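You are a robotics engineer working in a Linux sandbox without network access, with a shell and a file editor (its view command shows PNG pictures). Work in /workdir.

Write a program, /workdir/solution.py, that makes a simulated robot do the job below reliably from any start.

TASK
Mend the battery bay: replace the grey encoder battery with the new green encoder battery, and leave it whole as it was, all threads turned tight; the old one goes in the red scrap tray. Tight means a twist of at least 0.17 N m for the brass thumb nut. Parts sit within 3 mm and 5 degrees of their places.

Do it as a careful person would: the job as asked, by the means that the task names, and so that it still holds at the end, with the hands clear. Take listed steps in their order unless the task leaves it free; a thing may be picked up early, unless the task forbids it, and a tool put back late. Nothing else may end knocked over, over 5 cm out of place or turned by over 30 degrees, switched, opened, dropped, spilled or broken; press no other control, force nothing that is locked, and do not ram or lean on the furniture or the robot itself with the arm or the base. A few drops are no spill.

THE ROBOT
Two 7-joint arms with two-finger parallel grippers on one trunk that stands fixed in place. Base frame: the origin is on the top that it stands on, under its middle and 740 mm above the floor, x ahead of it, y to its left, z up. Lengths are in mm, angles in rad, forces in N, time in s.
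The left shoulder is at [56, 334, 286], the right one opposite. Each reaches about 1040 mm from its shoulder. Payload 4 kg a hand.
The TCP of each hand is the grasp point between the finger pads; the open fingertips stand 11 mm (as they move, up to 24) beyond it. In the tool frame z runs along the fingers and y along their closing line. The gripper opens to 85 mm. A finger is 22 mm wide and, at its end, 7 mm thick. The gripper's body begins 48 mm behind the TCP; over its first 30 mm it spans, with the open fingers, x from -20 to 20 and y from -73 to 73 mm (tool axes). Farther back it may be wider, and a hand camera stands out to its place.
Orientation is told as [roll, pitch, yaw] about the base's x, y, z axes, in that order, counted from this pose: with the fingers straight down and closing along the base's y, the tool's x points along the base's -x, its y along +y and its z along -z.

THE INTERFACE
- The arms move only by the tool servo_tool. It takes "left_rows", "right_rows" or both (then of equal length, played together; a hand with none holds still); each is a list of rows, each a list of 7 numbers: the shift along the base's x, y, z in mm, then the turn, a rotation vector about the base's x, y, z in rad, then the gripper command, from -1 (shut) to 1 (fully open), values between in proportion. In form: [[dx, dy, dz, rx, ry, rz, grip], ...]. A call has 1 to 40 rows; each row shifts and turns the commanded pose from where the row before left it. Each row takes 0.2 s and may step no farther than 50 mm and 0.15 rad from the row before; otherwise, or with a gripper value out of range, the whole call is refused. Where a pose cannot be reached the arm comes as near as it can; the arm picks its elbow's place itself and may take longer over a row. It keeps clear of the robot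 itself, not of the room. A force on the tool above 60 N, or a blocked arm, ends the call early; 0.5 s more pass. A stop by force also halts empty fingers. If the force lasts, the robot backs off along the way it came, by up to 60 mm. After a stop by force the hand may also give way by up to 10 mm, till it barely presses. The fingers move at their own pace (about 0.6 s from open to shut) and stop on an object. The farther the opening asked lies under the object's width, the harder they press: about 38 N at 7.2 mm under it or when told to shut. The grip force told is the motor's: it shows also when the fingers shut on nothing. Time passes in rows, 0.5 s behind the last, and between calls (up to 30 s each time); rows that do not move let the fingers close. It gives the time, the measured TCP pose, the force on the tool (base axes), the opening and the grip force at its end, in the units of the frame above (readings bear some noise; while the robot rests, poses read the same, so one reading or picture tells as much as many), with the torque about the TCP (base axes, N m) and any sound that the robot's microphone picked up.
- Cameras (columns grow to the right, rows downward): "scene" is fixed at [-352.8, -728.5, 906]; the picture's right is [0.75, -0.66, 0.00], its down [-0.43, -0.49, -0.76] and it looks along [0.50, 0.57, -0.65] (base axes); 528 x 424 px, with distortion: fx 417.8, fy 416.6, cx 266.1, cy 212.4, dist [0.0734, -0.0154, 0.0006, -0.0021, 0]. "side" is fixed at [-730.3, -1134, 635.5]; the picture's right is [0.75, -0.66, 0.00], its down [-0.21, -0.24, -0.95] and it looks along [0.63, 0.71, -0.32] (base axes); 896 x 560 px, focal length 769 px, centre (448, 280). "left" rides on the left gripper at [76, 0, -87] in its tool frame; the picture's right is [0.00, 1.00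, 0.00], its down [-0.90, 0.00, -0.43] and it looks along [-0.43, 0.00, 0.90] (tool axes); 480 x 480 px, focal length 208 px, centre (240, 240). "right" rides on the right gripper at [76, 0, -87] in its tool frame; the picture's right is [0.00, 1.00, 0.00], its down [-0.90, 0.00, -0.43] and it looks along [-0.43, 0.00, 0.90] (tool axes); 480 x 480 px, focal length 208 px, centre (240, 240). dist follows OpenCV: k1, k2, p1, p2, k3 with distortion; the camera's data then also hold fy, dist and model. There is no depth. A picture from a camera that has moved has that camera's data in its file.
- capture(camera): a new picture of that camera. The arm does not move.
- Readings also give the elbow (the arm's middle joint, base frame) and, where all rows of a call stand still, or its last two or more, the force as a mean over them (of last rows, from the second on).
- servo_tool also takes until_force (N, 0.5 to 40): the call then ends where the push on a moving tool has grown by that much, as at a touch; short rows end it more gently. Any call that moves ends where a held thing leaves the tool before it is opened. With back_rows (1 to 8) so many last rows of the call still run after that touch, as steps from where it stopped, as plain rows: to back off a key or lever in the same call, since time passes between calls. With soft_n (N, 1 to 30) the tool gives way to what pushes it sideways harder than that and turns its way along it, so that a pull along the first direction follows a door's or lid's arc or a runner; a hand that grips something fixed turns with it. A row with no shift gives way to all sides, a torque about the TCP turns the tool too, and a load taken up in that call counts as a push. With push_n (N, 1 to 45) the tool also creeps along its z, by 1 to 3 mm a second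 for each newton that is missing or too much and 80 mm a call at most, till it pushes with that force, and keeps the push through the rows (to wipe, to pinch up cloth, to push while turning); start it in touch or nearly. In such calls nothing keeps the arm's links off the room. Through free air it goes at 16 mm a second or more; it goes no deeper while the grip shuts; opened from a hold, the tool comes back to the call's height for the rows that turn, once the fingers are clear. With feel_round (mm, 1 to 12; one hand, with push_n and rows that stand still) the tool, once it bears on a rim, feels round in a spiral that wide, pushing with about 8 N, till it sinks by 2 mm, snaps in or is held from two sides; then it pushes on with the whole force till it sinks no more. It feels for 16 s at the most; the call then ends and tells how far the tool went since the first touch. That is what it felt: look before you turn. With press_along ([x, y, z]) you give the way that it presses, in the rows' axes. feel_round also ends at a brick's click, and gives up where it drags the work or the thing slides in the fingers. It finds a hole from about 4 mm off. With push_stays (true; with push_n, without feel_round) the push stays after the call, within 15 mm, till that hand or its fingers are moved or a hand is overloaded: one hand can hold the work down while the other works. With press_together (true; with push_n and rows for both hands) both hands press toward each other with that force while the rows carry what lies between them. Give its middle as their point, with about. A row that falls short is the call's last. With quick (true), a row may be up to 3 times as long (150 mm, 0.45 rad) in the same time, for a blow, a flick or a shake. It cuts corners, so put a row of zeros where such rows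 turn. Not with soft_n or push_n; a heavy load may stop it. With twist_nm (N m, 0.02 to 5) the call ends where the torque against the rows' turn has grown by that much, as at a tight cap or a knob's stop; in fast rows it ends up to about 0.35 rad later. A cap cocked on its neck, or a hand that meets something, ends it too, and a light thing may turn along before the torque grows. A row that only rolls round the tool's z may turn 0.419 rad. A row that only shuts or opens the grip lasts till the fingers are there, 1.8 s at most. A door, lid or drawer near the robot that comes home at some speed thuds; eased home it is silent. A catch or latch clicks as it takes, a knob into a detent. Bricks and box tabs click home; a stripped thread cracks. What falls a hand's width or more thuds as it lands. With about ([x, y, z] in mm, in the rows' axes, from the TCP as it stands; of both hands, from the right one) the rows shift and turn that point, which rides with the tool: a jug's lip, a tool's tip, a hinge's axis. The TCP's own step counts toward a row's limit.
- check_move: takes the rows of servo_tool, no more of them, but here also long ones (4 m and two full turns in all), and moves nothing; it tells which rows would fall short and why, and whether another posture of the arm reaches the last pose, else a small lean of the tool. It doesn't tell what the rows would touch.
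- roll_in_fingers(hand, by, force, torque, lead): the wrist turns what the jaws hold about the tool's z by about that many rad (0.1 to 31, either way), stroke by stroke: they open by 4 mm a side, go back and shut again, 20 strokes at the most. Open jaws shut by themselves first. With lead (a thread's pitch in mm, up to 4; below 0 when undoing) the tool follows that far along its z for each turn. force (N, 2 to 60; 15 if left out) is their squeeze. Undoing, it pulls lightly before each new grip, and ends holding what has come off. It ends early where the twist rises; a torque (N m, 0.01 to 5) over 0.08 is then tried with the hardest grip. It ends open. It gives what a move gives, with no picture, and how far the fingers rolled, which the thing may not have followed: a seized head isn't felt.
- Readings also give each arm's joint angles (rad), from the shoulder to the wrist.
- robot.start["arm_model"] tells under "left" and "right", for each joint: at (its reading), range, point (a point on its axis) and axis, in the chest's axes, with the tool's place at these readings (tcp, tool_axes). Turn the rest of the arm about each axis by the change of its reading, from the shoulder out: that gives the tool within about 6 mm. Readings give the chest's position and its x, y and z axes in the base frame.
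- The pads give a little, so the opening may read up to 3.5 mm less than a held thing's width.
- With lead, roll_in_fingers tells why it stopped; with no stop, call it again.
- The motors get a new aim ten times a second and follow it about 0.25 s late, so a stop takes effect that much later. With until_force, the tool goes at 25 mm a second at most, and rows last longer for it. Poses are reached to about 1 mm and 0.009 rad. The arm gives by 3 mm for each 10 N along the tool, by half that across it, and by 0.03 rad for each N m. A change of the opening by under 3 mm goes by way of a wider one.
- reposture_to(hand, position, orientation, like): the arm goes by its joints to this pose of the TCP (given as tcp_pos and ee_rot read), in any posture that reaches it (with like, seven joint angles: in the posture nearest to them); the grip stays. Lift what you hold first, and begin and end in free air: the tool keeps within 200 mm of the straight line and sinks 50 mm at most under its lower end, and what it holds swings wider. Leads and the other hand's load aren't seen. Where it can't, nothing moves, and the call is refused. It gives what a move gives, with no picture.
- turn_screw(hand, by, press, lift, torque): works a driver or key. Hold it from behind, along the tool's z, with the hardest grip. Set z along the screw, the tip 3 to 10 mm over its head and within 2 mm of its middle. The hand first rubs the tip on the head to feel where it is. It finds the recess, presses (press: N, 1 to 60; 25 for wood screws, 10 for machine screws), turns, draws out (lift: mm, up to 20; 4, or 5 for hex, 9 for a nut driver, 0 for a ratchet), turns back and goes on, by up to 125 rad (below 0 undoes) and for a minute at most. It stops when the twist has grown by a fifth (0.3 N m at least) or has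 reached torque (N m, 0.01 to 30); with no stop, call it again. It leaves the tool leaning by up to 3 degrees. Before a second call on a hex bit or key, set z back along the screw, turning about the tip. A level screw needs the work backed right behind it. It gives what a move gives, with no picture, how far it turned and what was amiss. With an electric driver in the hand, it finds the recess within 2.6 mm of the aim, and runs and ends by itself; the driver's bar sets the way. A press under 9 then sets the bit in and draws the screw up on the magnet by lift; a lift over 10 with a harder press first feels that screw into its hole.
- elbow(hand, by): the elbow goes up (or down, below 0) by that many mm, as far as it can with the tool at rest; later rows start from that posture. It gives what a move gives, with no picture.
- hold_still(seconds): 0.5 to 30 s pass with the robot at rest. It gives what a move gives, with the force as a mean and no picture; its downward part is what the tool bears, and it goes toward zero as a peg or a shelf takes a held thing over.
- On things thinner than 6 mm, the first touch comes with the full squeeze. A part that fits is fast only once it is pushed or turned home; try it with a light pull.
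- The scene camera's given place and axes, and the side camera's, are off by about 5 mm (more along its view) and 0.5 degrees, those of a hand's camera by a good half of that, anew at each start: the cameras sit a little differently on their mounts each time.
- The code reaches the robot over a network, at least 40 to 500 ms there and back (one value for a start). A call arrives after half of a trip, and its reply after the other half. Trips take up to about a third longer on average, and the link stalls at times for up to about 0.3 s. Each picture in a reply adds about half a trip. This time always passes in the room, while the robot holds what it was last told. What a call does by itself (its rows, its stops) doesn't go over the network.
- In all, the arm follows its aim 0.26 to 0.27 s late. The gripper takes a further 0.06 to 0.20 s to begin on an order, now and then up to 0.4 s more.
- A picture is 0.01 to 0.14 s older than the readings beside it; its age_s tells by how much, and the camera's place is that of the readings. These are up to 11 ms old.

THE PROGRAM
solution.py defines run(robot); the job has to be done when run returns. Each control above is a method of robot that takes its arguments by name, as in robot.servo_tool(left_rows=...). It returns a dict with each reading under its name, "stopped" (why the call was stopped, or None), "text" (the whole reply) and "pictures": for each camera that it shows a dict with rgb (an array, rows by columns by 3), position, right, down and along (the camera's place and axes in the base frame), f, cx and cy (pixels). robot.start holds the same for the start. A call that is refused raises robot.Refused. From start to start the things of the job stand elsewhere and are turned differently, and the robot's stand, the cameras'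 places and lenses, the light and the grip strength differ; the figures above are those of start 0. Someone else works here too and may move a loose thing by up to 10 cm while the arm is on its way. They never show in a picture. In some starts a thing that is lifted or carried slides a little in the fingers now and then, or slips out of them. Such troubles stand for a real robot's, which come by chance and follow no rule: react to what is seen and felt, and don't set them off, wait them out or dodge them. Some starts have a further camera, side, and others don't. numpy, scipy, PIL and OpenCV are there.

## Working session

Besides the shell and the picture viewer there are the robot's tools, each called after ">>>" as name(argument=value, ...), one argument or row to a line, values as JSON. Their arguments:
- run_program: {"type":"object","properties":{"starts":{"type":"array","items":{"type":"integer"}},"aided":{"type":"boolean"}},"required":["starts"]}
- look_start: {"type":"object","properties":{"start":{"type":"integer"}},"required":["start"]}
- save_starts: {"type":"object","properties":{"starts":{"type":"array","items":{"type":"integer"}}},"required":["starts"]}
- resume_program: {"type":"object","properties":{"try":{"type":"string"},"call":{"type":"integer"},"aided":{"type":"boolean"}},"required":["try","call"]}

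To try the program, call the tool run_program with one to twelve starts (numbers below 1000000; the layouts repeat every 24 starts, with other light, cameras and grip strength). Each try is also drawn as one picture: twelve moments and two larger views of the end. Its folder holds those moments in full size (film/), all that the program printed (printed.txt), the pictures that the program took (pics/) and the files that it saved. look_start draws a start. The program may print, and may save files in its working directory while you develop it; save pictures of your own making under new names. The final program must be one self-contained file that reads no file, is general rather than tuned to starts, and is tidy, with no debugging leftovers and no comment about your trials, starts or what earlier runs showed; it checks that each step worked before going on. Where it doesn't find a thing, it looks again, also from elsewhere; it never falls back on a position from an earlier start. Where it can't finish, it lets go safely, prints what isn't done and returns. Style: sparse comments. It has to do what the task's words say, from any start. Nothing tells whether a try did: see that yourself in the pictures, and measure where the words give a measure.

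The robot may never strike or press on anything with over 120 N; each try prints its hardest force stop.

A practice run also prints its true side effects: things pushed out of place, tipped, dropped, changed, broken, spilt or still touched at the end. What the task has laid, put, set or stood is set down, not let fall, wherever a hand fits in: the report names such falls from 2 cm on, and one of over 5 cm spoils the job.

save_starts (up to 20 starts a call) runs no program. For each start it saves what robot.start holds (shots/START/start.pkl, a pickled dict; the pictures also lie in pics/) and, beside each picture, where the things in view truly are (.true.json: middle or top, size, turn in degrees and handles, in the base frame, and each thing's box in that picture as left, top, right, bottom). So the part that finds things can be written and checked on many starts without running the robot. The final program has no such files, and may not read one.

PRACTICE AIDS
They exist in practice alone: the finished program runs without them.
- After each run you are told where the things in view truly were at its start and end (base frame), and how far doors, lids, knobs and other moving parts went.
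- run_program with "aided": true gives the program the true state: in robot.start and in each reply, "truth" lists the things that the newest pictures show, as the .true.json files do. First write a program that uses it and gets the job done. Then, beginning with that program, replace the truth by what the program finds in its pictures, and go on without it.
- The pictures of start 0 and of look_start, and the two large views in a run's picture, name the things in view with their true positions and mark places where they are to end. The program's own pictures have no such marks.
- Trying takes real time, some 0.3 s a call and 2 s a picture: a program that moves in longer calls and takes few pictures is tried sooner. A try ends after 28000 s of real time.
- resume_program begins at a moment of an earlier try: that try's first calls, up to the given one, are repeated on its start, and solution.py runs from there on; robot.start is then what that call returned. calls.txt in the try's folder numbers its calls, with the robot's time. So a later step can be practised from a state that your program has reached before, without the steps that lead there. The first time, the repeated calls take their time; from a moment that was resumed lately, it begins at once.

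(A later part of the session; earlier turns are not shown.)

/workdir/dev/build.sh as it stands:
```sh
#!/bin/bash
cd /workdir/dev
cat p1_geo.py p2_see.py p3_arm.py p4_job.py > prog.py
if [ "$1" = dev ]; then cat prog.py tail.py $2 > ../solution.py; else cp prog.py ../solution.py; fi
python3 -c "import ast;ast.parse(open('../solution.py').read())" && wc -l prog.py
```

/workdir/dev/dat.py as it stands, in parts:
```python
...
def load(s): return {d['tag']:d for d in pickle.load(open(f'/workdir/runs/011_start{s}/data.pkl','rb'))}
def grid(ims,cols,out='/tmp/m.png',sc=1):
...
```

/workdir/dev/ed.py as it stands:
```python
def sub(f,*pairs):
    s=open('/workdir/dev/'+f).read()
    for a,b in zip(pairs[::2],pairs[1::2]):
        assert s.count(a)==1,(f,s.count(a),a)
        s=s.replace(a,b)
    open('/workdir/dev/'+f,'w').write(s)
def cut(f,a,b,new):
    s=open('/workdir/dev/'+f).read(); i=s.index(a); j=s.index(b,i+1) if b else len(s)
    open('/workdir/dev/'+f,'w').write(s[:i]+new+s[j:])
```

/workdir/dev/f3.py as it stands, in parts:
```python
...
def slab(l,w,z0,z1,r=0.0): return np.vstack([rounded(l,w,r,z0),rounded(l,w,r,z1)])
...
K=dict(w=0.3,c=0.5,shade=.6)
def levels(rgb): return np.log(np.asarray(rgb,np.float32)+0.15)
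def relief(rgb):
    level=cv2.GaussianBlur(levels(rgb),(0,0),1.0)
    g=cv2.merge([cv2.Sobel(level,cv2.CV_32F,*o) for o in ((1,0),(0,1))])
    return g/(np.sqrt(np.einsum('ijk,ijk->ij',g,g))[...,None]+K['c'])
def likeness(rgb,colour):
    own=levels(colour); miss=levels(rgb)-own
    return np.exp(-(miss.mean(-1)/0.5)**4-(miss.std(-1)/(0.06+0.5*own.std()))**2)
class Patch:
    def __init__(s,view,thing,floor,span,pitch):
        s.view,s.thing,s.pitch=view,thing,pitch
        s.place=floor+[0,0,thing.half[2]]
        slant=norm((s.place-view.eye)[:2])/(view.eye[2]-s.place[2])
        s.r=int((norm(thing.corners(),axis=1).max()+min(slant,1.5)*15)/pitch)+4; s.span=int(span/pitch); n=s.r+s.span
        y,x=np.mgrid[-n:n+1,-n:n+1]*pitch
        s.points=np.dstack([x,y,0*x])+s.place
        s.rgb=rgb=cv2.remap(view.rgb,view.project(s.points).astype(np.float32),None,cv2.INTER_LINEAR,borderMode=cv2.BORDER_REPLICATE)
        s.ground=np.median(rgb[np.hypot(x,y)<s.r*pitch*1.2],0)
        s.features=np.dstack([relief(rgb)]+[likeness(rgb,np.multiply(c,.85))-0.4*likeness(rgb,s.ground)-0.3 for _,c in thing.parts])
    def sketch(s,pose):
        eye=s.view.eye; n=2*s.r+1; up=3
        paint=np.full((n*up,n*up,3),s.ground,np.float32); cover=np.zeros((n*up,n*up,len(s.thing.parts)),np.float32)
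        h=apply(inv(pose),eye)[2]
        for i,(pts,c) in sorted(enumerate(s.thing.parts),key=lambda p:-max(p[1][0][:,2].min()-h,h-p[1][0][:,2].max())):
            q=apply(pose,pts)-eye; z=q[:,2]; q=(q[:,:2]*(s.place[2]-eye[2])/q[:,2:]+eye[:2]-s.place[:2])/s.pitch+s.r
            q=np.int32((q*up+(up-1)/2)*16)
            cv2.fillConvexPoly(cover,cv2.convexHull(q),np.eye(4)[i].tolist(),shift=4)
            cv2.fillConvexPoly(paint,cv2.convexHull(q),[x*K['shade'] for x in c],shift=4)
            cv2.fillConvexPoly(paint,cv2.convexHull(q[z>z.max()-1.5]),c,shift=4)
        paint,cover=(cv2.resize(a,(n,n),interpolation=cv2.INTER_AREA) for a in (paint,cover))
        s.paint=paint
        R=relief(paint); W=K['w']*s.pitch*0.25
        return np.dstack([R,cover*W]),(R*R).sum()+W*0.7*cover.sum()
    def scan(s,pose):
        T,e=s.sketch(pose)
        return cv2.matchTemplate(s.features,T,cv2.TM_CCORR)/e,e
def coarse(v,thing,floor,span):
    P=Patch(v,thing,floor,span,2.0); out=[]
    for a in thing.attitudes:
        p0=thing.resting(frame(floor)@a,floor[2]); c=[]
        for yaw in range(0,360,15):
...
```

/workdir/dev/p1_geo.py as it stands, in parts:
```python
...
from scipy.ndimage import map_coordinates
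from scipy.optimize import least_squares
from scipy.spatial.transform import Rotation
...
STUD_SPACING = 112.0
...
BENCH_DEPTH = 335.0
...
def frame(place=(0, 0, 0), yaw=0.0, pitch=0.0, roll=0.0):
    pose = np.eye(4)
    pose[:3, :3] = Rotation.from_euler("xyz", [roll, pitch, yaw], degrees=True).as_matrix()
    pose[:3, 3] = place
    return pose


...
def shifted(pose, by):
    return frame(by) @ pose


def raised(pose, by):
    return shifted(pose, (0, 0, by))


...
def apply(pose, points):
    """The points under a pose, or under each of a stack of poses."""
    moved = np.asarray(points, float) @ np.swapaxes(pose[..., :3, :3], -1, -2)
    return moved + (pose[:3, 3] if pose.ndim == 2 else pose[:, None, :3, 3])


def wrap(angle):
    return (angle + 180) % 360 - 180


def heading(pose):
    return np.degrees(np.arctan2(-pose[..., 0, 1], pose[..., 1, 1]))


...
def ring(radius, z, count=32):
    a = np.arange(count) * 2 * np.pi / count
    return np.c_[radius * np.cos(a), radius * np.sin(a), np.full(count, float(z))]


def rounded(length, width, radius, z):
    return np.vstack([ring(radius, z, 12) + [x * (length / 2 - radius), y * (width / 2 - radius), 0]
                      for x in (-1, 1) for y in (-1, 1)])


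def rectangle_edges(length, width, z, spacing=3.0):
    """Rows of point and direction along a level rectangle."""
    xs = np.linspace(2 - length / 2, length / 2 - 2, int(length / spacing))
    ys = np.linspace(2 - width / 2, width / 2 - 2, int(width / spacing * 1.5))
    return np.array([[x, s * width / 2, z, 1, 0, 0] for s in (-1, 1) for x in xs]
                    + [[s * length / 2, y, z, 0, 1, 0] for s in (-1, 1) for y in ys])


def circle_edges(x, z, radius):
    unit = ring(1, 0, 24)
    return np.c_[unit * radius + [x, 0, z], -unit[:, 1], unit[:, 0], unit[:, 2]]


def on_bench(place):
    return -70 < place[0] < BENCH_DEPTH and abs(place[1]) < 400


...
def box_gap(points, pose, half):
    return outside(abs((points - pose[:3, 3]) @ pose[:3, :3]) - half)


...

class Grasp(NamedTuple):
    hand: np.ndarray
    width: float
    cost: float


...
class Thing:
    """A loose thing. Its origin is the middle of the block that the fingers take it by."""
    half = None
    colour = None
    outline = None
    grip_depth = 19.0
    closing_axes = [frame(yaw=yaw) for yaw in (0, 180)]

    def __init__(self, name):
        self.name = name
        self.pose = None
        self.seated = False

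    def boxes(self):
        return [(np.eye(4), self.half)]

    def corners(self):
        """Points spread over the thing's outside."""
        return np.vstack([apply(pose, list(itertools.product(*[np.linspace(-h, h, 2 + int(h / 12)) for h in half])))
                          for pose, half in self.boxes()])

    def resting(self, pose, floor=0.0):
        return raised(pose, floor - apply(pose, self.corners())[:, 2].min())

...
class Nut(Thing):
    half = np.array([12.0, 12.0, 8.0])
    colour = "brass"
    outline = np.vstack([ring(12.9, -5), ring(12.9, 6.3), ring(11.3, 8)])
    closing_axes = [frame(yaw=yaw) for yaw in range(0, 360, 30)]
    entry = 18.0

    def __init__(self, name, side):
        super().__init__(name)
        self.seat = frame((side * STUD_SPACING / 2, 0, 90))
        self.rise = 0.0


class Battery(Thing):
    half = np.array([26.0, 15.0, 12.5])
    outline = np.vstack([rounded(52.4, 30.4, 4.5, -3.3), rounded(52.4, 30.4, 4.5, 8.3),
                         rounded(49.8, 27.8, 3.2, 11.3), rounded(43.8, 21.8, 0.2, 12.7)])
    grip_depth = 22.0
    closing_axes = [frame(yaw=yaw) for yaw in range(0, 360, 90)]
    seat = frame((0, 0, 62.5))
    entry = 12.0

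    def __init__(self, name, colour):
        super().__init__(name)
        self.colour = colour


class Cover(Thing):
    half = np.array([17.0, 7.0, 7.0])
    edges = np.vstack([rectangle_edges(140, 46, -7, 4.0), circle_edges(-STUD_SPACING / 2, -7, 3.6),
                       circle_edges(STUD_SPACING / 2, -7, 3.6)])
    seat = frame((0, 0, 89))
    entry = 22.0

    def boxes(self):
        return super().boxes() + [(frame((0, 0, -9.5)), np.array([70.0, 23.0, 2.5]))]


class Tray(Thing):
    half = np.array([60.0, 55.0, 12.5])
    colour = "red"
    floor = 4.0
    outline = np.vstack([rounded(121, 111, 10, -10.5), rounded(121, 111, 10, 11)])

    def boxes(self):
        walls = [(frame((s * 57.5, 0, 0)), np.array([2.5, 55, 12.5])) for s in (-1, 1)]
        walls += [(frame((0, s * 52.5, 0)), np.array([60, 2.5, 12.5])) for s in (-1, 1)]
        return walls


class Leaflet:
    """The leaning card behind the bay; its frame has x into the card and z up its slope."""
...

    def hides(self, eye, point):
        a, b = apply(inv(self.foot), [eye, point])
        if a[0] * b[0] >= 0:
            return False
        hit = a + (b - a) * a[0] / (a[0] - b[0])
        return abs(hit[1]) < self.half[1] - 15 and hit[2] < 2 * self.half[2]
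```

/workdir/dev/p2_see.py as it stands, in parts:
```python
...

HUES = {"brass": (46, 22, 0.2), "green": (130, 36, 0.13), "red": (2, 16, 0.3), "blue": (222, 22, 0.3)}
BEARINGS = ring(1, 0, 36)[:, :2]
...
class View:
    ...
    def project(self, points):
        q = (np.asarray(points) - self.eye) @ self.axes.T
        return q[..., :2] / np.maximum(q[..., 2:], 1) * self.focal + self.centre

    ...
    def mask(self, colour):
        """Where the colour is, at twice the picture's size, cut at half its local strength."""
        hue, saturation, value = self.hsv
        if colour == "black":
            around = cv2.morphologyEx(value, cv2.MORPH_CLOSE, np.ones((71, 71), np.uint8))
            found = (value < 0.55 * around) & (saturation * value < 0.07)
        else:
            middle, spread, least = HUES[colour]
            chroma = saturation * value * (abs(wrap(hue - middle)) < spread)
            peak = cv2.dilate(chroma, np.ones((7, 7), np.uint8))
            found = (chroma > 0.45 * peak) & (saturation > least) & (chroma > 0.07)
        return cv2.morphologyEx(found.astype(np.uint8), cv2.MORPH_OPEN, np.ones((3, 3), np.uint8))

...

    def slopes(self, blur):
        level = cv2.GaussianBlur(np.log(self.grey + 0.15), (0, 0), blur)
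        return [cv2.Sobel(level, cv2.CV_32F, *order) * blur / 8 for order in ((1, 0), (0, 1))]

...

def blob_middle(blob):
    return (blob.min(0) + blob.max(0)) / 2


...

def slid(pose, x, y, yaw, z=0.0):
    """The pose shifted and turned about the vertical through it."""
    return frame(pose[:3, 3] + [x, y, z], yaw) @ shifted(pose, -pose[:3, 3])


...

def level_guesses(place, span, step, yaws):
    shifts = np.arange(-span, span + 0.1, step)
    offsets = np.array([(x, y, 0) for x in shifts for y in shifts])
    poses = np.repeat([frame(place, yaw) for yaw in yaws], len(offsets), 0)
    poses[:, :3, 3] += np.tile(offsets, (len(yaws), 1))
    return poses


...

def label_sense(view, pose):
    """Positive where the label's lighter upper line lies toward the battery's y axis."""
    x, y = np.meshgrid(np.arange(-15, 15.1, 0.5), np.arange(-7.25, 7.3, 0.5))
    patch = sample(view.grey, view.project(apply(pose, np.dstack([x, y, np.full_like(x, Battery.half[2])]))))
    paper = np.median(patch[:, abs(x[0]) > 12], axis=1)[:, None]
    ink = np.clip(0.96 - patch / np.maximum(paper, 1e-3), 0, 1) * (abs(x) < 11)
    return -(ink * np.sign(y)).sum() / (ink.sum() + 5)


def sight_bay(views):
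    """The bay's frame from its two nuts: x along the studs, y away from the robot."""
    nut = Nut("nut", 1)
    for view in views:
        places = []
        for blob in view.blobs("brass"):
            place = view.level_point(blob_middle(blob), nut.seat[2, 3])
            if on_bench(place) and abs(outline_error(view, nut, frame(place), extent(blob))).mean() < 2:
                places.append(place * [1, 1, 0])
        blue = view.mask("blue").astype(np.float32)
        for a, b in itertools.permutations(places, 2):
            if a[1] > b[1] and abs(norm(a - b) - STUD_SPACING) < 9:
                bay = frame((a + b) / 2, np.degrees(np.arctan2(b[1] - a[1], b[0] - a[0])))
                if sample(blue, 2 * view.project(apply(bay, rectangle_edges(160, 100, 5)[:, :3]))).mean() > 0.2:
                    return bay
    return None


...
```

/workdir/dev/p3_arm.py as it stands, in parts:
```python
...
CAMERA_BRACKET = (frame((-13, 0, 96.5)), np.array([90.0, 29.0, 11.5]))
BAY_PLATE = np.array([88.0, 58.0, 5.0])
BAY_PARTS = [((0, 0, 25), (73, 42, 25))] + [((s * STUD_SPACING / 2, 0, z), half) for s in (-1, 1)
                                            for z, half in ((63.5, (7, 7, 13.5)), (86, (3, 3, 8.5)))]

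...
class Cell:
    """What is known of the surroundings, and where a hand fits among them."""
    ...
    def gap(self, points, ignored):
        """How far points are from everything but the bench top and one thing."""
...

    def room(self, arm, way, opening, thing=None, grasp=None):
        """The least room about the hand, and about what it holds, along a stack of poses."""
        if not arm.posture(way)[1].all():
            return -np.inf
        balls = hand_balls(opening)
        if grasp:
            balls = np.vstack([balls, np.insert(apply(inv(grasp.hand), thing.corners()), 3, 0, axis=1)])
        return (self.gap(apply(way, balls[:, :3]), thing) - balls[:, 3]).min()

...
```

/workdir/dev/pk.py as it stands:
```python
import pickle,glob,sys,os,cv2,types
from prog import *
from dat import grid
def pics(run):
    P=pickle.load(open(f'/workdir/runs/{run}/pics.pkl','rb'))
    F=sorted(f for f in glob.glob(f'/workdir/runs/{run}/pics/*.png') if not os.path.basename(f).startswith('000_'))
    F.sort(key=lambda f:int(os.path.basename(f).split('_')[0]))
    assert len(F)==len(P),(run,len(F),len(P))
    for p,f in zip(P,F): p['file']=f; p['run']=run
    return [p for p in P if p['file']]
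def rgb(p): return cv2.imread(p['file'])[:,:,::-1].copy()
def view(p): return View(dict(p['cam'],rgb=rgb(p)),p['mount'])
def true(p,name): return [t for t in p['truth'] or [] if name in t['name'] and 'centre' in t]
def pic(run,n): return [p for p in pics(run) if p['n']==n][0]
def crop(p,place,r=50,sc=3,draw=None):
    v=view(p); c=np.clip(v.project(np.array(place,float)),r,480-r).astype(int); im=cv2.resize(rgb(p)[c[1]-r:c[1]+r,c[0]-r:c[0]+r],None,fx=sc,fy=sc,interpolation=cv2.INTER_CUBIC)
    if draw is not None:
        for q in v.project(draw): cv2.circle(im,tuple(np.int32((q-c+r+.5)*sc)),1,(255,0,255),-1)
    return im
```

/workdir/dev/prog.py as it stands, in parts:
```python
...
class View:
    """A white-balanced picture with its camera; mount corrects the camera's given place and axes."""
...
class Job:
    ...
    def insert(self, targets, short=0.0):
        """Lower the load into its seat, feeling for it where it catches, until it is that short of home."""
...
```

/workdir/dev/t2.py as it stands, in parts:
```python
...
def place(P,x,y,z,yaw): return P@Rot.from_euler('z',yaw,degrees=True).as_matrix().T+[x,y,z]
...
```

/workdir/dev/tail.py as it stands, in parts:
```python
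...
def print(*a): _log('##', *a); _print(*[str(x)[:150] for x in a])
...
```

View /tmp/m.png

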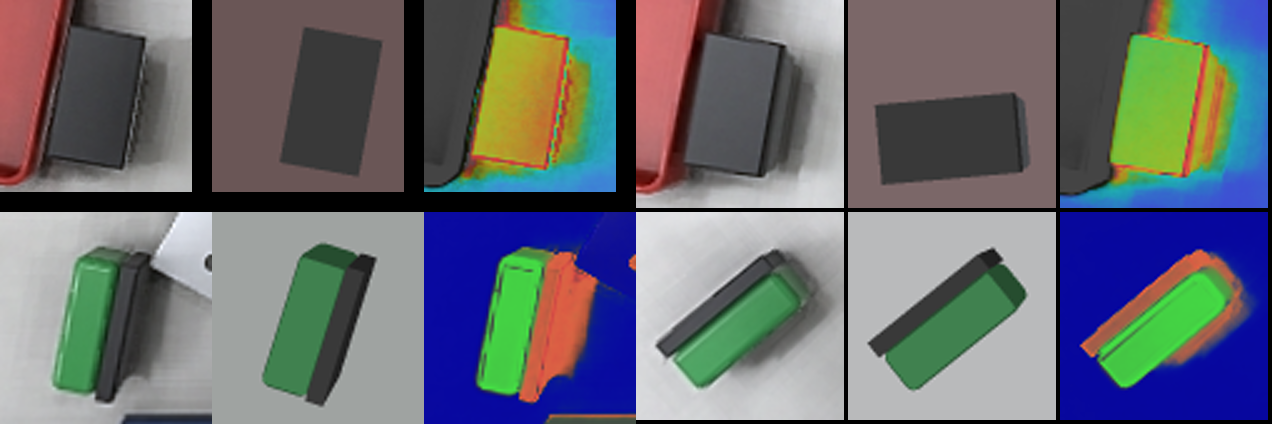

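```bash
cd /workdir/dev; mkdir -p old1; cp p?_*.py prog.py old1/; cat > /tmp/e.py <<'E'
import sys; sys.path.insert(0,'/workdir/dev')
from ed import *
cut('p1_geo.py','def rounded(','def on_bench','''def slab(length, width, low, high, radius=0.0):
    return np.vstack([ring(radius, z, 12 if radius else 1) + [x * (length / 2 - radius), y * (width / 2 - radius), 0]
                      for x in (-1, 1) for y in (-1, 1) for z in (low, high)])


def slid(pose, x, y, yaw):
    """The pose shifted and turned about the vertical through it."""
    return frame(pose[:3, 3] + [x, y, 0], yaw) @ shifted(pose, -pose[:3, 3])


def level_poses(place, span, step, yaws):
    shifts = np.arange(-span, span + 0.1, step)
    offsets = np.array([(x, y, 0) for x in shifts for y in shifts])
    poses = np.repeat([frame(place, yaw) for yaw in yaws], len(offsets), 0)
    poses[:, :3, 3] += np.tile(offsets, (len(yaws), 1))
    return poses


''')
sub('p1_geo.py','import least_squares','import least_squares, minimize',
'''class Grasp(NamedTuple):''','''BLACK, WHITE, STEEL, BENCH = (0.33, 0.33, 0.33), (1.15, 1.15, 1.15), (0.75, 0.76, 0.79), (0.9, 0.9, 0.9)
GREY, GREEN, BRASS = (0.64, 0.65, 0.68), (0.34, 0.68, 0.42), (0.8, 0.6, 0.2)
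RED, BLUE = (0.75, 0.24, 0.22), (0.22, 0.32, 0.6)
UPRIGHT, ON_SIDE, ON_END, UPSIDE_DOWN = frame(), frame(roll=90), frame(pitch=90), frame(roll=180)


class Floor(NamedTuple):
    place: np.ndarray
    colour: tuple


class Grasp(NamedTuple):''',
'''    """A loose thing. Its origin is the middle of the block that the fingers take it by."""
    half = None
    colour = None
    outline = None
''','''    """A loose thing. Its origin is the middle of the block that the fingers take it by.

    Its parts are convex, of one colour each, and stacked along its z. Each of its attitudes
    comes with the turn about the vertical after which it looks the same again.
    """
    half = None
    parts = None
    attitudes = [(UPRIGHT, 180)]
''',
'''    colour = "brass"
''','''    parts = [(slab(14, 14, -8, -5, 7), BRASS), (np.vstack([ring(12.4, -5), ring(12.4, 6.8), ring(11.3, 8)]), BRASS),
             (ring(3, 8.1), (0.25, 0.2, 0.08))]
    attitudes = [(UPRIGHT, 2), (ON_SIDE, 360)]
''',
'''    outline = np.vstack([rounded(52.4, 30.4, 4.5, -3.3), rounded(52.4, 30.4, 4.5, 8.3),
                         rounded(49.8, 27.8, 3.2, 11.3), rounded(43.8, 21.8, 0.2, 12.7)])
''','''    shell = np.vstack([slab(46, 24, -6, 12.5), slab(50, 28, -5, 11.6, 2), slab(52, 30, -3, 9.5, 3)])
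    attitudes = [(UPRIGHT, 180), (ON_SIDE, 360), (ON_END, 360), (UPSIDE_DOWN, 180)]
''',
'''        self.colour = colour
''','''        self.parts = [(slab(52, 30, -12.5, -6), BLACK), (self.shell, colour), (slab(40, 19, 12.5, 12.6), WHITE)]
''',
'''    edges = np.vstack([rectangle_edges(140, 46, -7, 4.0), circle_edges(-STUD_SPACING / 2, -7, 3.6),
                       circle_edges(STUD_SPACING / 2, -7, 3.6)])
''','''    parts = [(slab(140, 46, -12, -7), STEEL), (slab(34, 13, -6.8, 7), (0.25, 0.25, 0.25))]
    parts += [(ring(3.6, -6.9) + [side * STUD_SPACING / 2, 0, 0], BLACK) for side in (-1, 1)]
''',
'''    colour = "red"
    floor = 4.0
    outline = np.vstack([rounded(121, 111, 10, -10.5), rounded(121, 111, 10, 11)])
''','''    parts = [(slab(120, 110, -11, 11.5, 9), RED)]
    floor = 4.0
''')
cut('p1_geo.py','\n    def hides(',None,'')
sub('p2_see.py','"brass": (46, 22, 0.2), "green": (130, 36, 0.13), "red": (2, 16, 0.3), "blue"','"brass": (46, 22, 0.2), "blue"',
 'rectangle_edges(160, 100, 5)[:, :3]','slab(160, 100, 5, 5, 30)')
cut('p2_see.py','        if colour == "black":','        return cv2.morphologyEx(found','''        middle, spread, least = HUES[colour]
        chroma = saturation * value * (abs(wrap(hue - middle)) < spread)
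        peak = cv2.dilate(chroma, np.ones((7, 7), np.uint8))
        found = (chroma > 0.45 * peak) & (saturation > least) & (chroma > 0.07)
''')
cut('p2_see.py','\n    def slopes','\n\ndef blob_middle','')
cut('p2_see.py','def slid(','def label_sense','''def levels(rgb):
    return np.log(np.asarray(rgb, np.float32) + 0.15)


def relief(rgb):
    """The slopes of a picture's three colours, with faint and strong edges counting nearly alike."""
    smooth = cv2.GaussianBlur(levels(rgb), (0, 0), 1.2)
    slopes = cv2.merge([cv2.Sobel(smooth, cv2.CV_32F, *order) for order in ((1, 0), (0, 1))])
    return slopes / (norm(slopes, axis=2, keepdims=True) + 0.5)


def likeness(rgb, colour):
    own = levels(colour)
    miss = levels(rgb) - own
    return np.exp(-(miss.mean(2) / 0.5) ** 4 - (miss.std(2) / (0.06 + 0.5 * own.std())) ** 2)


class Match(NamedTuple):
    score: float
    agreement: float
    pose: np.ndarray


NO_MATCH = Match(0.0, 0.0, None)


def best_match(matches):
    return max([NO_MATCH, *matches], key=lambda match: match.score)


class Patch:
    """A square of a view, laid out level above a floor, in which a thing is sought by drawing it."""

    def __init__(self, view, thing, floor, span, cell):
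        self.eye, self.thing, self.floor, self.cell = view.eye, thing, floor, cell
        self.middle = floor.place + [0, 0, thing.half[2]]
        slant = min(norm((self.middle - self.eye)[:2]) / (self.eye[2] - self.middle[2]), 1.5)
        self.margin = int((norm(thing.corners(), axis=1).max() + 15 * slant) / cell) + 5
        size = self.margin + int(span / cell)
        y, x = np.mgrid[-size:size + 1, -size:size + 1] * cell
        points = np.dstack([x, y, 0 * x]) + self.middle
        self.places = points[self.margin:-self.margin, self.margin:-self.margin].reshape(-1, 3)
        rgb = cv2.remap(view.rgb, view.project(points).astype(np.float32), None, cv2.INTER_LINEAR,
                        borderValue=floor.colour)
        bare = 0.4 * likeness(rgb, floor.colour) + 0.3
        self.features = np.dstack([relief(rgb)] + [likeness(rgb, 0.85 * np.array(colour)) - bare
                                                   for _, colour in thing.parts])

    def draw(self, pose):
        """The thing's colours at a pose, and where each of its parts shows."""
        size, parts = 2 * self.margin + 1, self.thing.parts
        paint = np.tile(np.float32(self.floor.colour), (3 * size, 3 * size, 1))
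        shows = np.zeros((3 * size, 3 * size, len(parts)), np.float32)
        level = apply(inv(pose), self.eye)[2]
        for i in np.argsort([min(level - points[:, 2].min(), points[:, 2].max() - level) for points, _ in parts]):
            rays, colour = apply(pose, parts[i][0]) - self.eye, parts[i][1]
            flat = self.eye + rays * (self.middle[2] - self.eye[2]) / rays[:, 2:] - self.middle
            pixels = np.int32(16 * (3 * (flat[:, :2] / self.cell + self.margin) + 1))
            cv2.fillConvexPoly(shows, cv2.convexHull(pixels), np.eye(4)[i].tolist(), shift=4)
            cv2.fillConvexPoly(paint, cv2.convexHull(pixels), [0.6 * c for c in colour], shift=4)
            cv2.fillConvexPoly(paint, cv2.convexHull(pixels[rays[:, 2] > rays[:, 2].max() - 1.5]), colour, shift=4)
        return [cv2.resize(image, (size, size), interpolation=cv2.INTER_AREA) for image in (paint, shows)]

    def compare(self, pose, allowed=True):
        """The best match among the shifts of a pose that the patch has room for."""
        paint, shows = self.draw(pose)
        edges, areas = relief(paint), 0.075 * self.cell * shows
        full = (edges ** 2).sum() + 0.7 * areas.sum()
        found = cv2.matchTemplate(self.features, np.dstack([edges, areas]), cv2.TM_CCORR).ravel() * allowed
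        i = found.argmax()
        return Match(found[i] / np.sqrt(full), found[i] / full, shifted(pose, self.places[i] - self.middle))

    def rough_match(self, attitude, period, allowed):
        pose = self.thing.resting(shifted(attitude, self.middle), self.floor.place[2])
        return best_match(self.compare(slid(pose, 0, 0, yaw), allowed)
                          for yaw in np.arange(0, period, 300 / self.margin))


def refined(view, thing, pose, floor):
    patch, pose = Patch(view, thing, floor, 0, 1.0), thing.resting(pose, floor.place[2])
    fit = minimize(lambda x: -patch.compare(slid(pose, *x)).score, np.zeros(3), method="Nelder-Mead",
                   options={"initial_simplex": np.eye(4, 3) * [1.5, 1.5, 4], "xatol": 0.2, "fatol": 1})
    return patch.compare(slid(pose, *fit.x))


''')
sub('p3_arm.py','level_guesses','level_poses','''    def room(self, arm''','''    def floor(self, place, ignored):
        """What a thing at that place would lie on."""
        tops = [(self.bay, BAY_PLATE, BLUE), (self.bay, BAY_HOUSING, BLUE)]
        for thing in self.things:
            if thing is not ignored and thing.pose is not None and thing.deck:
                tops.append((raised(thing.pose, thing.deck[0]), *thing.deck[1:]))
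        z, colour = max([(0.0, BENCH)] + [(pose[2, 3] + half[2], colour) for pose, half, colour in tops
                                          if box_gap(np.r_[place[:2], pose[2, 3]], pose, half) <= 0])
        return Floor(np.r_[place[:2], z], colour)

    def in_sight(self, view, places, thing):
        """Which of the places could hold the thing and are open to a view."""
        pixels = view.project(places) - view.centre
        seen = (abs(pixels) < view.centre - 12).all(1) & (pixels[:, 1] < 35 + np.maximum(abs(pixels[:, 0]) - 110, 0) / 2)
        seen &= on_bench(places) & (norm(places - view.eye, axis=1) < 480)
        rays = places[seen] + np.linspace(0, 0.9, 10)[:, None, None] ** 2 * (view.eye - places[seen])
        seen[seen] = self.gap(rays, thing).min(0) > 2
        return seen

    def search(self, view, thing, attitudes, near=None):
        """The best match of a thing in a view, near a place or anywhere."""
        if near is None:
            tiles = [(x, y, 0.0) for x in range(-10, 360, 120) for y in range(-360, 361, 120)]
            decks = [other.pose for other in self.things if other.deck and other.pose is not None]
            floors = [Floor(np.array(tile), BENCH) for tile in tiles]
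            floors += [self.floor(pose[:3, 3], thing) for pose in (self.bay, *decks)]
        else:
            floors = [self.floor(near, thing)]
        rough = []
        for floor in floors:
            patch = Patch(view, thing, floor, 70 if near is None else 20, 2.0)
            allowed = self.in_sight(view, patch.places, thing)
            if allowed.any():
                rough += [patch.rough_match(*attitude, allowed) for attitude in attitudes]
        rough = sorted((match for match in rough if match.agreement > 0.3), key=lambda match: -match.score)
        return best_match(refined(view, thing, match.pose, self.floor(match.pose[:3, 3], thing))
                          for match in rough[:1 + len(attitudes)])

    def room(self, arm''','''BAY_PLATE = np.array([88.0, 58.0, 5.0])
BAY_PARTS = [((0, 0, 25), (73, 42, 25))] + [((s * STUD_SPACING / 2, 0, z), half) for s in (-1, 1)
                                            for z''','''BAY_PLATE, BAY_HOUSING = (88.0, 58.0, 5.0), (73.0, 42.0, 50.0)
BAY_PARTS = [((0, 0, 0), BAY_HOUSING)] + [((s * STUD_SPACING / 2, 0, z), half) for s in (-1, 1)
                                          for z''')
sub('p1_geo.py','''    attitudes = [(UPRIGHT, 180)]
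''','''    attitudes = [(UPRIGHT, 180)]
    deck = None
''','''    seat = frame((0, 0, 89))''','''    deck = (-9.5, (70.0, 23.0, 2.5), STEEL)
    seat = frame((0, 0, 89))''','''    floor = 4.0
''','''    deck = (-10.5, (60.0, 55.0, 2.0), RED)
''','''def on_bench(place):
    return -70 < place[0] < BENCH_DEPTH and abs(place[1]) < 400''','''def on_bench(places):
    return (places[..., 0] > -80) & (places[..., 0] < BENCH_DEPTH) & (abs(places[..., 1]) < 400)''')
E
python3 /tmp/e.py; ./build.sh dev; cat > g1.py <<'E'
from pk import *
import time,collections
NM={'grey battery':'grey enc','green battery':'green enc','right thumb nut':'thumb','cover':'battery cover','scrap tray':'scrap'}
class A:
    def __init__(s,y): s.shoulder=np.array([56,y,286.])
def mkcell(p):
    T=[Nut("right thumb nut", 1), Nut("left thumb nut", -1),Cover('cover'),Battery('grey battery',GREY),Battery('green battery',GREEN),Tray('scrap tray')]
    c=Cell([A(334),A(-334)],T); c.bay=p['bay']; L=Leaflet(0,0,0); L.foot=p['leaflet']; L.pose=L.foot@frame((L.half[0],0,L.half[2])); c.leaflet=L
    for t in T: t.pose=p['known'][t.name] if t.name!=p['load'] else None
    return c,{t.name:t for t in T}
def tpose(name,t):
    c=np.array(t['centre'],float)
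    if name=='cover': c[2]+=2.5
    return c
def att(t):
    return 0 if t['tilt']<45 else 3 if t['tilt']>135 else 1 if t['foot_top_z'][1]-t['foot_top_z'][0]<40 else 2
def patt(pose):
    k=int(abs(pose[2,:3]).argmax()); return [2,1,0 if pose[2,2]>0 else 3][k]
RUNS=['012_start4','012_start7','012_start18','014_start3','014_start13','014_start9','014_start14']+[f'013_start{s}' for s in (0,1,2,3,5,6,8,10,11,21)]
def cases(name,runs=RUNS,per=2,far=330):
    for run in runs:
        seen=[]
        for p in pics(run):
            if p['bay'] is None or p['leaflet'] is None: continue
            for t in true(p,NM[name]):
                if t['tilt'] is None: continue
                c=tpose(name,t)
                if c[2]>95 or c[2]<0: continue
                key=tuple((c/10).round())
                if seen.count(key)>=per or norm(np.array(p['cam']['position'])-c)>far: continue
                cell,T=mkcell(p); th=T[name]
                if 'nut' in name:
                    o=T['left thumb nut']
                    if o.pose is not None and norm(o.pose[:3,3]-c)<15: th=o
                v=view(p)
                if not cell.in_sight(v,c[None],th)[0]: continue
                seen.append(key); yield p,v,cell,th,t,c
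if __name__=='__main__':
  for name in [n for n in NM if any(a in n for a in sys.argv[1:])]:
    R=[];ims=[]
    for p,v,cell,th,t,c in cases(name):
        t0=time.time(); m=cell.search(v,th,th.attitudes,c+[5,-6,0]); dt=time.time()-t0
        if m.pose is None: print('NONE',p['run'],p['n']); ims.append(crop(p,c,60,1.5)); continue
        e=m.pose[:3,3]-c; dy=(heading(m.pose)-t['yaw']+90)%180-90 if att(t)==0 and 'nut' not in name else 0
        R.append([m.agreement,m.score,e[0],e[1],dy,dt])
        if patt(m.pose)!=att(t) or norm(e[:2])>2.8 or abs(dy)>3 or m.agreement<.45:
            print(' ',p['run'],p['n'],att(t),patt(m.pose),f'{m.agreement:.2f}',e.round(1),round(dy,1)); ims.append(crop(p,c,60,1.5,apply(m.pose,th.corners())))
    R=np.array(R); print(name,len(R),'agree',np.percentile(R[:,0],[0,10,50]).round(2),'score',np.percentile(R[:,1],[0,10,50]).round(0),'rms',np.sqrt((R[:,2:5]**2).mean(0)).round(2),'t',R[:,5].mean().round(2))
    if ims: grid(ims[:32],8,f'/tmp/m_{name.split()[0]}.png')
E
(python3 g1.py grey green nut > /tmp/a.txt &  python3 g1.py cover tray > /tmp/b.txt; wait); cat /tmp/a.txt /tmp/b.txt | tail -70
```

```text
1173 prog.py
  012_start18 346 0 0 0.66 [-0.9 -2.7 -0.5] -0.1
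  014_start13 316 1 1 0.76 [-2.6  1.5  0. ] 0
  013_start3 96 1 1 0.63 [2.5 6.5 0. ] 0
green battery 80 agree [0.57 0.72 0.81] score [19. 24. 27.] rms [0.91 1.05 0.72] t 1.45
  012_start4 126 0 1 0.51 [9.9 3.2 4. ] 0
  012_start4 229 0 1 0.53 [10.5  3.3  4. ] 0
  012_start7 131 0 1 0.49 [9.5 0.3 4. ] 0
  012_start7 227 0 1 0.52 [9.8 2.3 4. ] 0
  012_start18 132 0 1 0.55 [11.1  2.9  4. ] 0
  012_start18 217 0 1 0.56 [10.5  5.2  4. ] 0
  012_start18 233 0 1 0.68 [ 2.9 -1.6  4. ] 0
  014_start13 107 3 1 0.79 [-3.9  1.8  4. ] 0
  014_start13 108 3 1 0.79 [-3.7  1.9  4. ] 0
  014_start14 323 3 0 0.84 [-1.8  0.8  0. ] 0
  014_start14 327 3 0 0.82 [ 0.4 -0.8  0. ] 0
  014_start14 357 1 1 0.69 [ 0.7 -4.6  0. ] 0
  014_start14 378 3 1 0.80 [-0.3 -0.8  4. ] 0
  014_start14 381 3 1 0.79 [ 0.5 -0.9  4. ] 0
  014_start14 403 1 0 0.69 [-0.1  0.8 -3. ] 0
  014_start14 407 1 1 0.55 [-1.7  7.   1. ] 0
right thumb nut 40 agree [0.49 0.55 0.77] score [ 9. 10. 15.] rms [4.14 2.06 0.  ] t 0.42
NONE 012_start4 252
NONE 012_start4 339
NONE 012_start4 493
NONE 012_start7 125
NONE 012_start7 131
  012_start7 248 0 0 0.44 [ 3.   0.  -0.5] -0.1
NONE 012_start7 368
NONE 012_start7 372
NONE 012_start18 127
NONE 012_start18 132
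NONE 012_start18 238
NONE 012_start18 278
NONE 014_start3 102
  014_start3 231 0 0 0.49 [ 2.6 -1.4 -0.5] 0.2
NONE 014_start13 100
NONE 014_start13 177
NONE 014_start13 209
NONE 014_start13 213
NONE 014_start9 102
NONE 014_start9 178
NONE 014_start14 108
NONE 014_start14 192
  014_start14 226 0 0 0.37 [ 3.1  1.  -0.5] 0.3
  014_start14 230 0 0 0.40 [ 3.1  0.2 -0.5] 1.4
NONE 013_start0 48
NONE 013_start0 51
NONE 013_start1 57
NONE 013_start1 80
NONE 013_start2 50
  013_start2 60 0 0 0.29 [ 26.   -6.8 -27.5] 0.4
NONE 013_start3 58
NONE 013_start3 82
NONE 013_start5 51
NONE 013_start5 71
NONE 013_start6 47
NONE 013_start6 50
NONE 013_start8 47
NONE 013_start8 66
NONE 013_start10 50
NONE 013_start10 70
NONE 013_start11 48
NONE 013_start11 69
NONE 013_start21 37
NONE 013_start21 39
cover 10 agree [0.29 0.36 0.51] score [12. 13. 17.] rms [8.54 2.42 0.78] t 0.87
  012_start4 252 0 0 0.61 [ 3.5  0.3 -0.5] 0.1
  012_start18 261 0 0 0.47 [ 1.   2.9 -0.5] 0.7
  014_start14 251 0 0 0.73 [ 3.2  1.9 -0.5] -1.2
scrap tray 6 agree [0.47 0.48 0.61] score [23. 24. 31.] rms [2.24 1.71 0.86] t 0.76
```

```bash
cd /workdir/dev; head -8 /tmp/a.txt; sed -i 's/if c\[2\]>95 or c\[2\]<0/if c[2]>(70 if "batt" in name else 40) or c[2]<0/' g1.py; cat > g2.py <<'E'
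from g1 import *
ims=[]
for name in sys.argv[1].split(','):
  name=[n for n in NM if name in n][0]
  for p,v,cell,th,t,c in cases(name,far=400):
    m=cell.search(v,th,th.attitudes,c+[5,-6,0]); 
    if m.pose is None: continue
    P=Patch(v,th,cell.floor(c,th),0,1.0); paint=P.draw(m.pose)[0]; n=P.margin
    y,x=np.mgrid[-n:n+1,-n:n+1]; im=cv2.remap(v.rgb,v.project(np.dstack([x,y,0*x])+P.middle).astype(np.float32),None,1)
    print(p['run'],p['n'],round(m.agreement,2),(m.pose[:3,3]-c).round(1))
    ims+=[cv2.resize(np.clip(a*190,0,255).astype(np.uint8),(240,240)) for a in (im,paint)]
    if len(ims)>=18: break
grid(ims,6)
E
python3 g2.py cover
```

```text
  012_start18 233 0 0 0.72 [-0.4 -2.8 -0.5] -0.3
  014_start13 213 0 0 0.70 [-0.2 -2.9 -0.5] 0.6
  014_start14 258 3 3 0.56 [ 9.9  3.3 -0.5] 0
  014_start14 262 3 1 0.58 [9.8 2.4 2. ] 0
grey battery 30 agree [0.56 0.58 0.74] score [14. 19. 24.] rms [2.65 1.42 0.68] t 1.35
NONE 012_start4 329
NONE 012_start7 358
  012_start18 346 0 0 0.66 [-0.9 -2.7 -0.5] -0.1
012_start4 295 0.79 [ 0.9 -1.9 -0.5]
012_start7 248 0.44 [ 3.   0.  -0.5]
012_start7 289 0.67 [-2.7 -0.7 -0.5]
014_start3 231 0.49 [ 2.6 -1.4 -0.5]
014_start3 233 0.53 [ 1.5 -1.3 -0.5]
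014_start9 202 0.54 [ 1.8 -0.8 -0.5]
014_start9 205 0.65 [ 1.8 -1.6 -0.5]
014_start14 226 0.37 [ 3.1  1.  -0.5]
014_start14 230 0.4 [ 3.1  0.2 -0.5]
```

View /tmp/m.png

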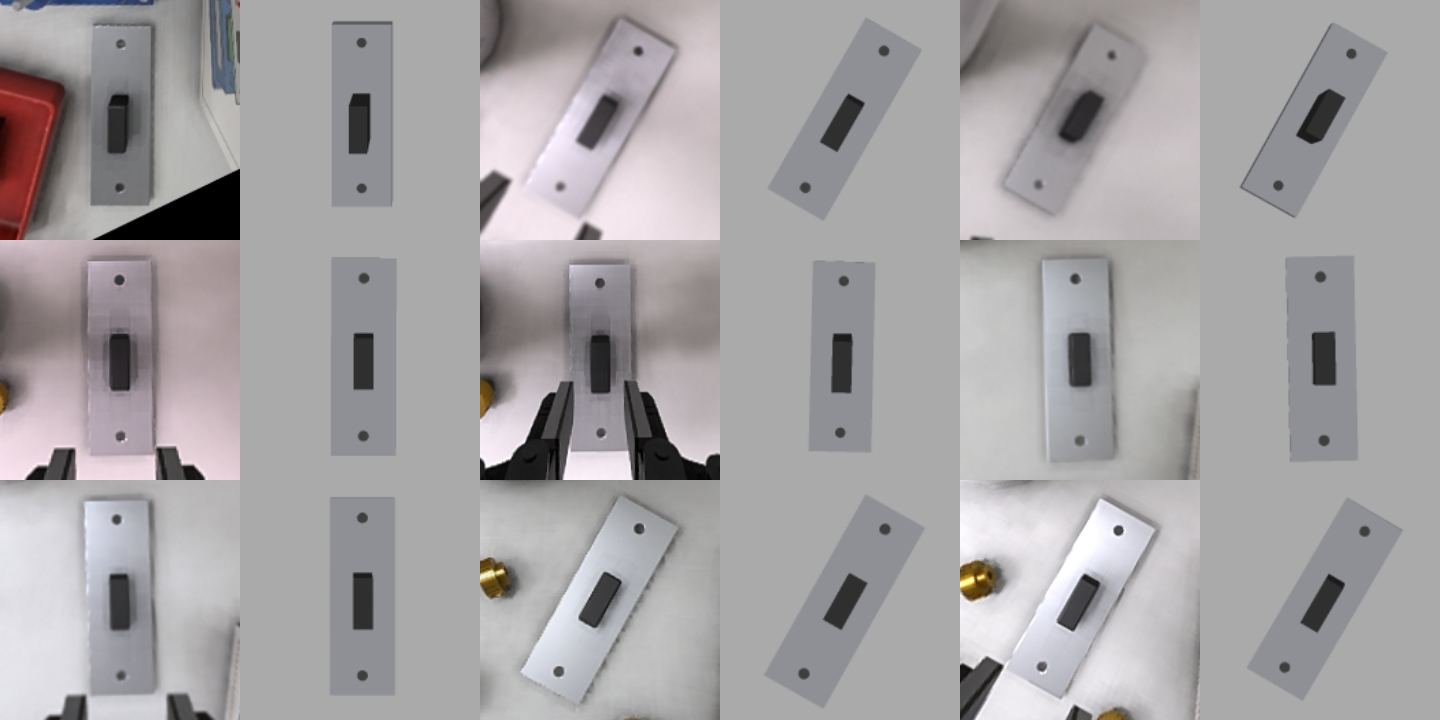

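```bash
cd /workdir/dev; cp old1/prog.py oldprog.py; sed -i "s/if t\['tilt'\] is None: continue/if t['tilt'] is None: continue/" g1.py; python3 - <<'E'
import sys; sys.path.insert(0,'.')
from ed import *
sub('p1_geo.py','attitudes = [(UPRIGHT, 2), (ON_SIDE, 360)]','attitudes = [(UPRIGHT, 2), (ON_SIDE, 360), (UPSIDE_DOWN, 2)]')
E
./build.sh dev; cat > g3.py <<'E'
from g1 import *
import prog, oldprog as O
D={}
for name in NM:
    L=[]
    for p,v,cell,th,t,c in cases(name,per=3,far=300 if 'tray' not in name else 400):
        if c[2]>40: continue
        if name=='green battery' and att(t)==0 and len(L)>24: continue
        A={0:UPRIGHT,1:ON_SIDE,2:ON_END,3:UPSIDE_DOWN}[att(t)]
        m=cell.search(v,th,[a for a in th.attitudes if a[0] is A],c)
        if m.pose is None: continue
        ot={'green battery':O.Battery('g','green'),'right thumb nut':O.Nut('n',1),'cover':O.Cover('c'),'scrap tray':O.Tray('t')}.get(name); oe=None
        if ot and att(t)==0:
            f=(O.sight_cover if name=='cover' else O.sight_coloured)(O.View(dict(p['cam'],rgb=rgb(p)),p['mount']),ot,lambda q:norm(q-c)<25)
            if f: oe=f[0][1][:2,3]-c[:2]
        del v.hsv,v.grey; v.rgb=v.rgb.astype(np.float16)
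        pose=m.pose.copy(); pose[:2,3]=c[:2]+[1,-1]
        L.append((v,th,pose,cell.floor(c,th),c,oe,att(t),p['run'],p['n']))
    D[name]=L; E=np.array([l[5] for l in L if l[5] is not None])
    print(name,len(L),'old',len(E),len(E) and np.sqrt((E**2).sum(1).mean()).round(2))
pickle.dump(D,open('/tmp/D.pkl','wb'))
E
python3 g3.py; cat > g4.py <<'E'
from g1 import *
import prog
D=pickle.load(open('/tmp/D.pkl','rb'))
for L in D.values():
    for l in L: l[0].rgb=l[0].rgb.astype(np.float32)
def ev(tag):
    s=tag.ljust(22)
    for name,L in D.items():
        M=[refined(*l[:4]) for l in L]; E=norm([m.pose[:2,3]-l[4][:2] for m,l in zip(M,L)],axis=1); A=[m.agreement for m in M]
        s+=f'| {np.sqrt((E**2).mean()):.2f} {E.max():.1f} a{np.min(A):.2f},{np.median(A):.2f} '
    print(s,flush=True)
def mk(b,c,k,wide=3):
    def relief(rgb):
        l=levels(rgb); sm=cv2.GaussianBlur(l,(0,0),b)-k*cv2.GaussianBlur(l,(0,0),wide)
        g=cv2.merge([cv2.Sobel(sm,cv2.CV_32F,*o) for o in ((1,0),(0,1))])
        return g/(norm(g,axis=2,keepdims=True)+c)
    prog.relief=relief
if __name__=='__main__':
    print(list(D))
    for a in [(1.2,.5,0),(1.0,1.5,0),(.8,1.5,0),(1.0,.5,.7),(1.0,1,1),(1.0,3,0)]: mk(*a); ev(str(a))
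    Cover.parts[0]=(Cover.parts[0][0],BENCH)
    for a in [(1.2,.5,0),(1.0,1.5,0)]: mk(*a); ev('bench'+str(a))
E
python3 g4.py
```

```text
1173 prog.py
grey battery 36 old 0 0
green battery 38 old 24 0.9
right thumb nut 60 old 30 1.07
cover 15 old 15 1.32
scrap tray 9 old 9 1.33
['grey battery', 'green battery', 'right thumb nut', 'cover', 'scrap tray']
(1.2, 0.5, 0)         | 2.20 10.6 a0.22,0.75 | 1.77 6.8 a0.60,0.79 | 2.60 9.8 a0.34,0.76 | 2.59 3.2 a0.36,0.53 | 3.17 5.5 a0.46,0.61 
(1.0, 1.5, 0)         | 1.26 2.8 a0.17,0.66 | 1.75 7.0 a0.52,0.71 | 2.27 9.1 a0.28,0.71 | 1.80 3.2 a0.22,0.51 | 2.79 4.2 a0.31,0.45 
(0.8, 1.5, 0)         | 1.21 2.6 a0.17,0.64 | 1.73 7.1 a0.50,0.69 | 1.99 6.8 a0.28,0.70 | 1.76 2.9 a0.21,0.49 | 2.54 4.2 a0.29,0.43 
(1.0, 0.5, 0.7)       | 1.11 2.2 a0.09,0.57 | 1.49 3.8 a0.04,0.57 | 1.92 5.8 a0.19,0.51 | 1.73 3.3 a0.24,0.42 | 2.87 4.1 a0.14,0.24 
(1.0, 1, 1)           | 1.18 2.8 a0.08,0.54 | 1.80 6.7 a0.26,0.56 | 1.82 5.9 a0.18,0.52 | 1.57 3.2 a0.21,0.44 | 2.76 4.2 a0.11,0.23 
(1.0, 3, 0)           | 1.99 8.8 a0.20,0.60 | 1.77 7.4 a0.42,0.64 | 1.93 6.8 a0.17,0.68 | 1.70 3.0 a0.09,0.46 | 2.78 3.9 a0.21,0.35 
bench(1.2, 0.5, 0)    | 2.20 10.6 a0.22,0.75 | 1.77 6.8 a0.60,0.79 | 2.60 9.8 a0.34,0.76 | 1.53 3.0 a0.60,0.70 | 3.17 5.5 a0.46,0.61 
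bench(1.0, 1.5, 0)    | 1.26 2.8 a0.17,0.66 | 1.75 7.0 a0.52,0.71 | 2.27 9.1 a0.28,0.71 | 1.48 2.9 a0.43,0.59 | 2.79 4.2 a0.31,0.45 
```

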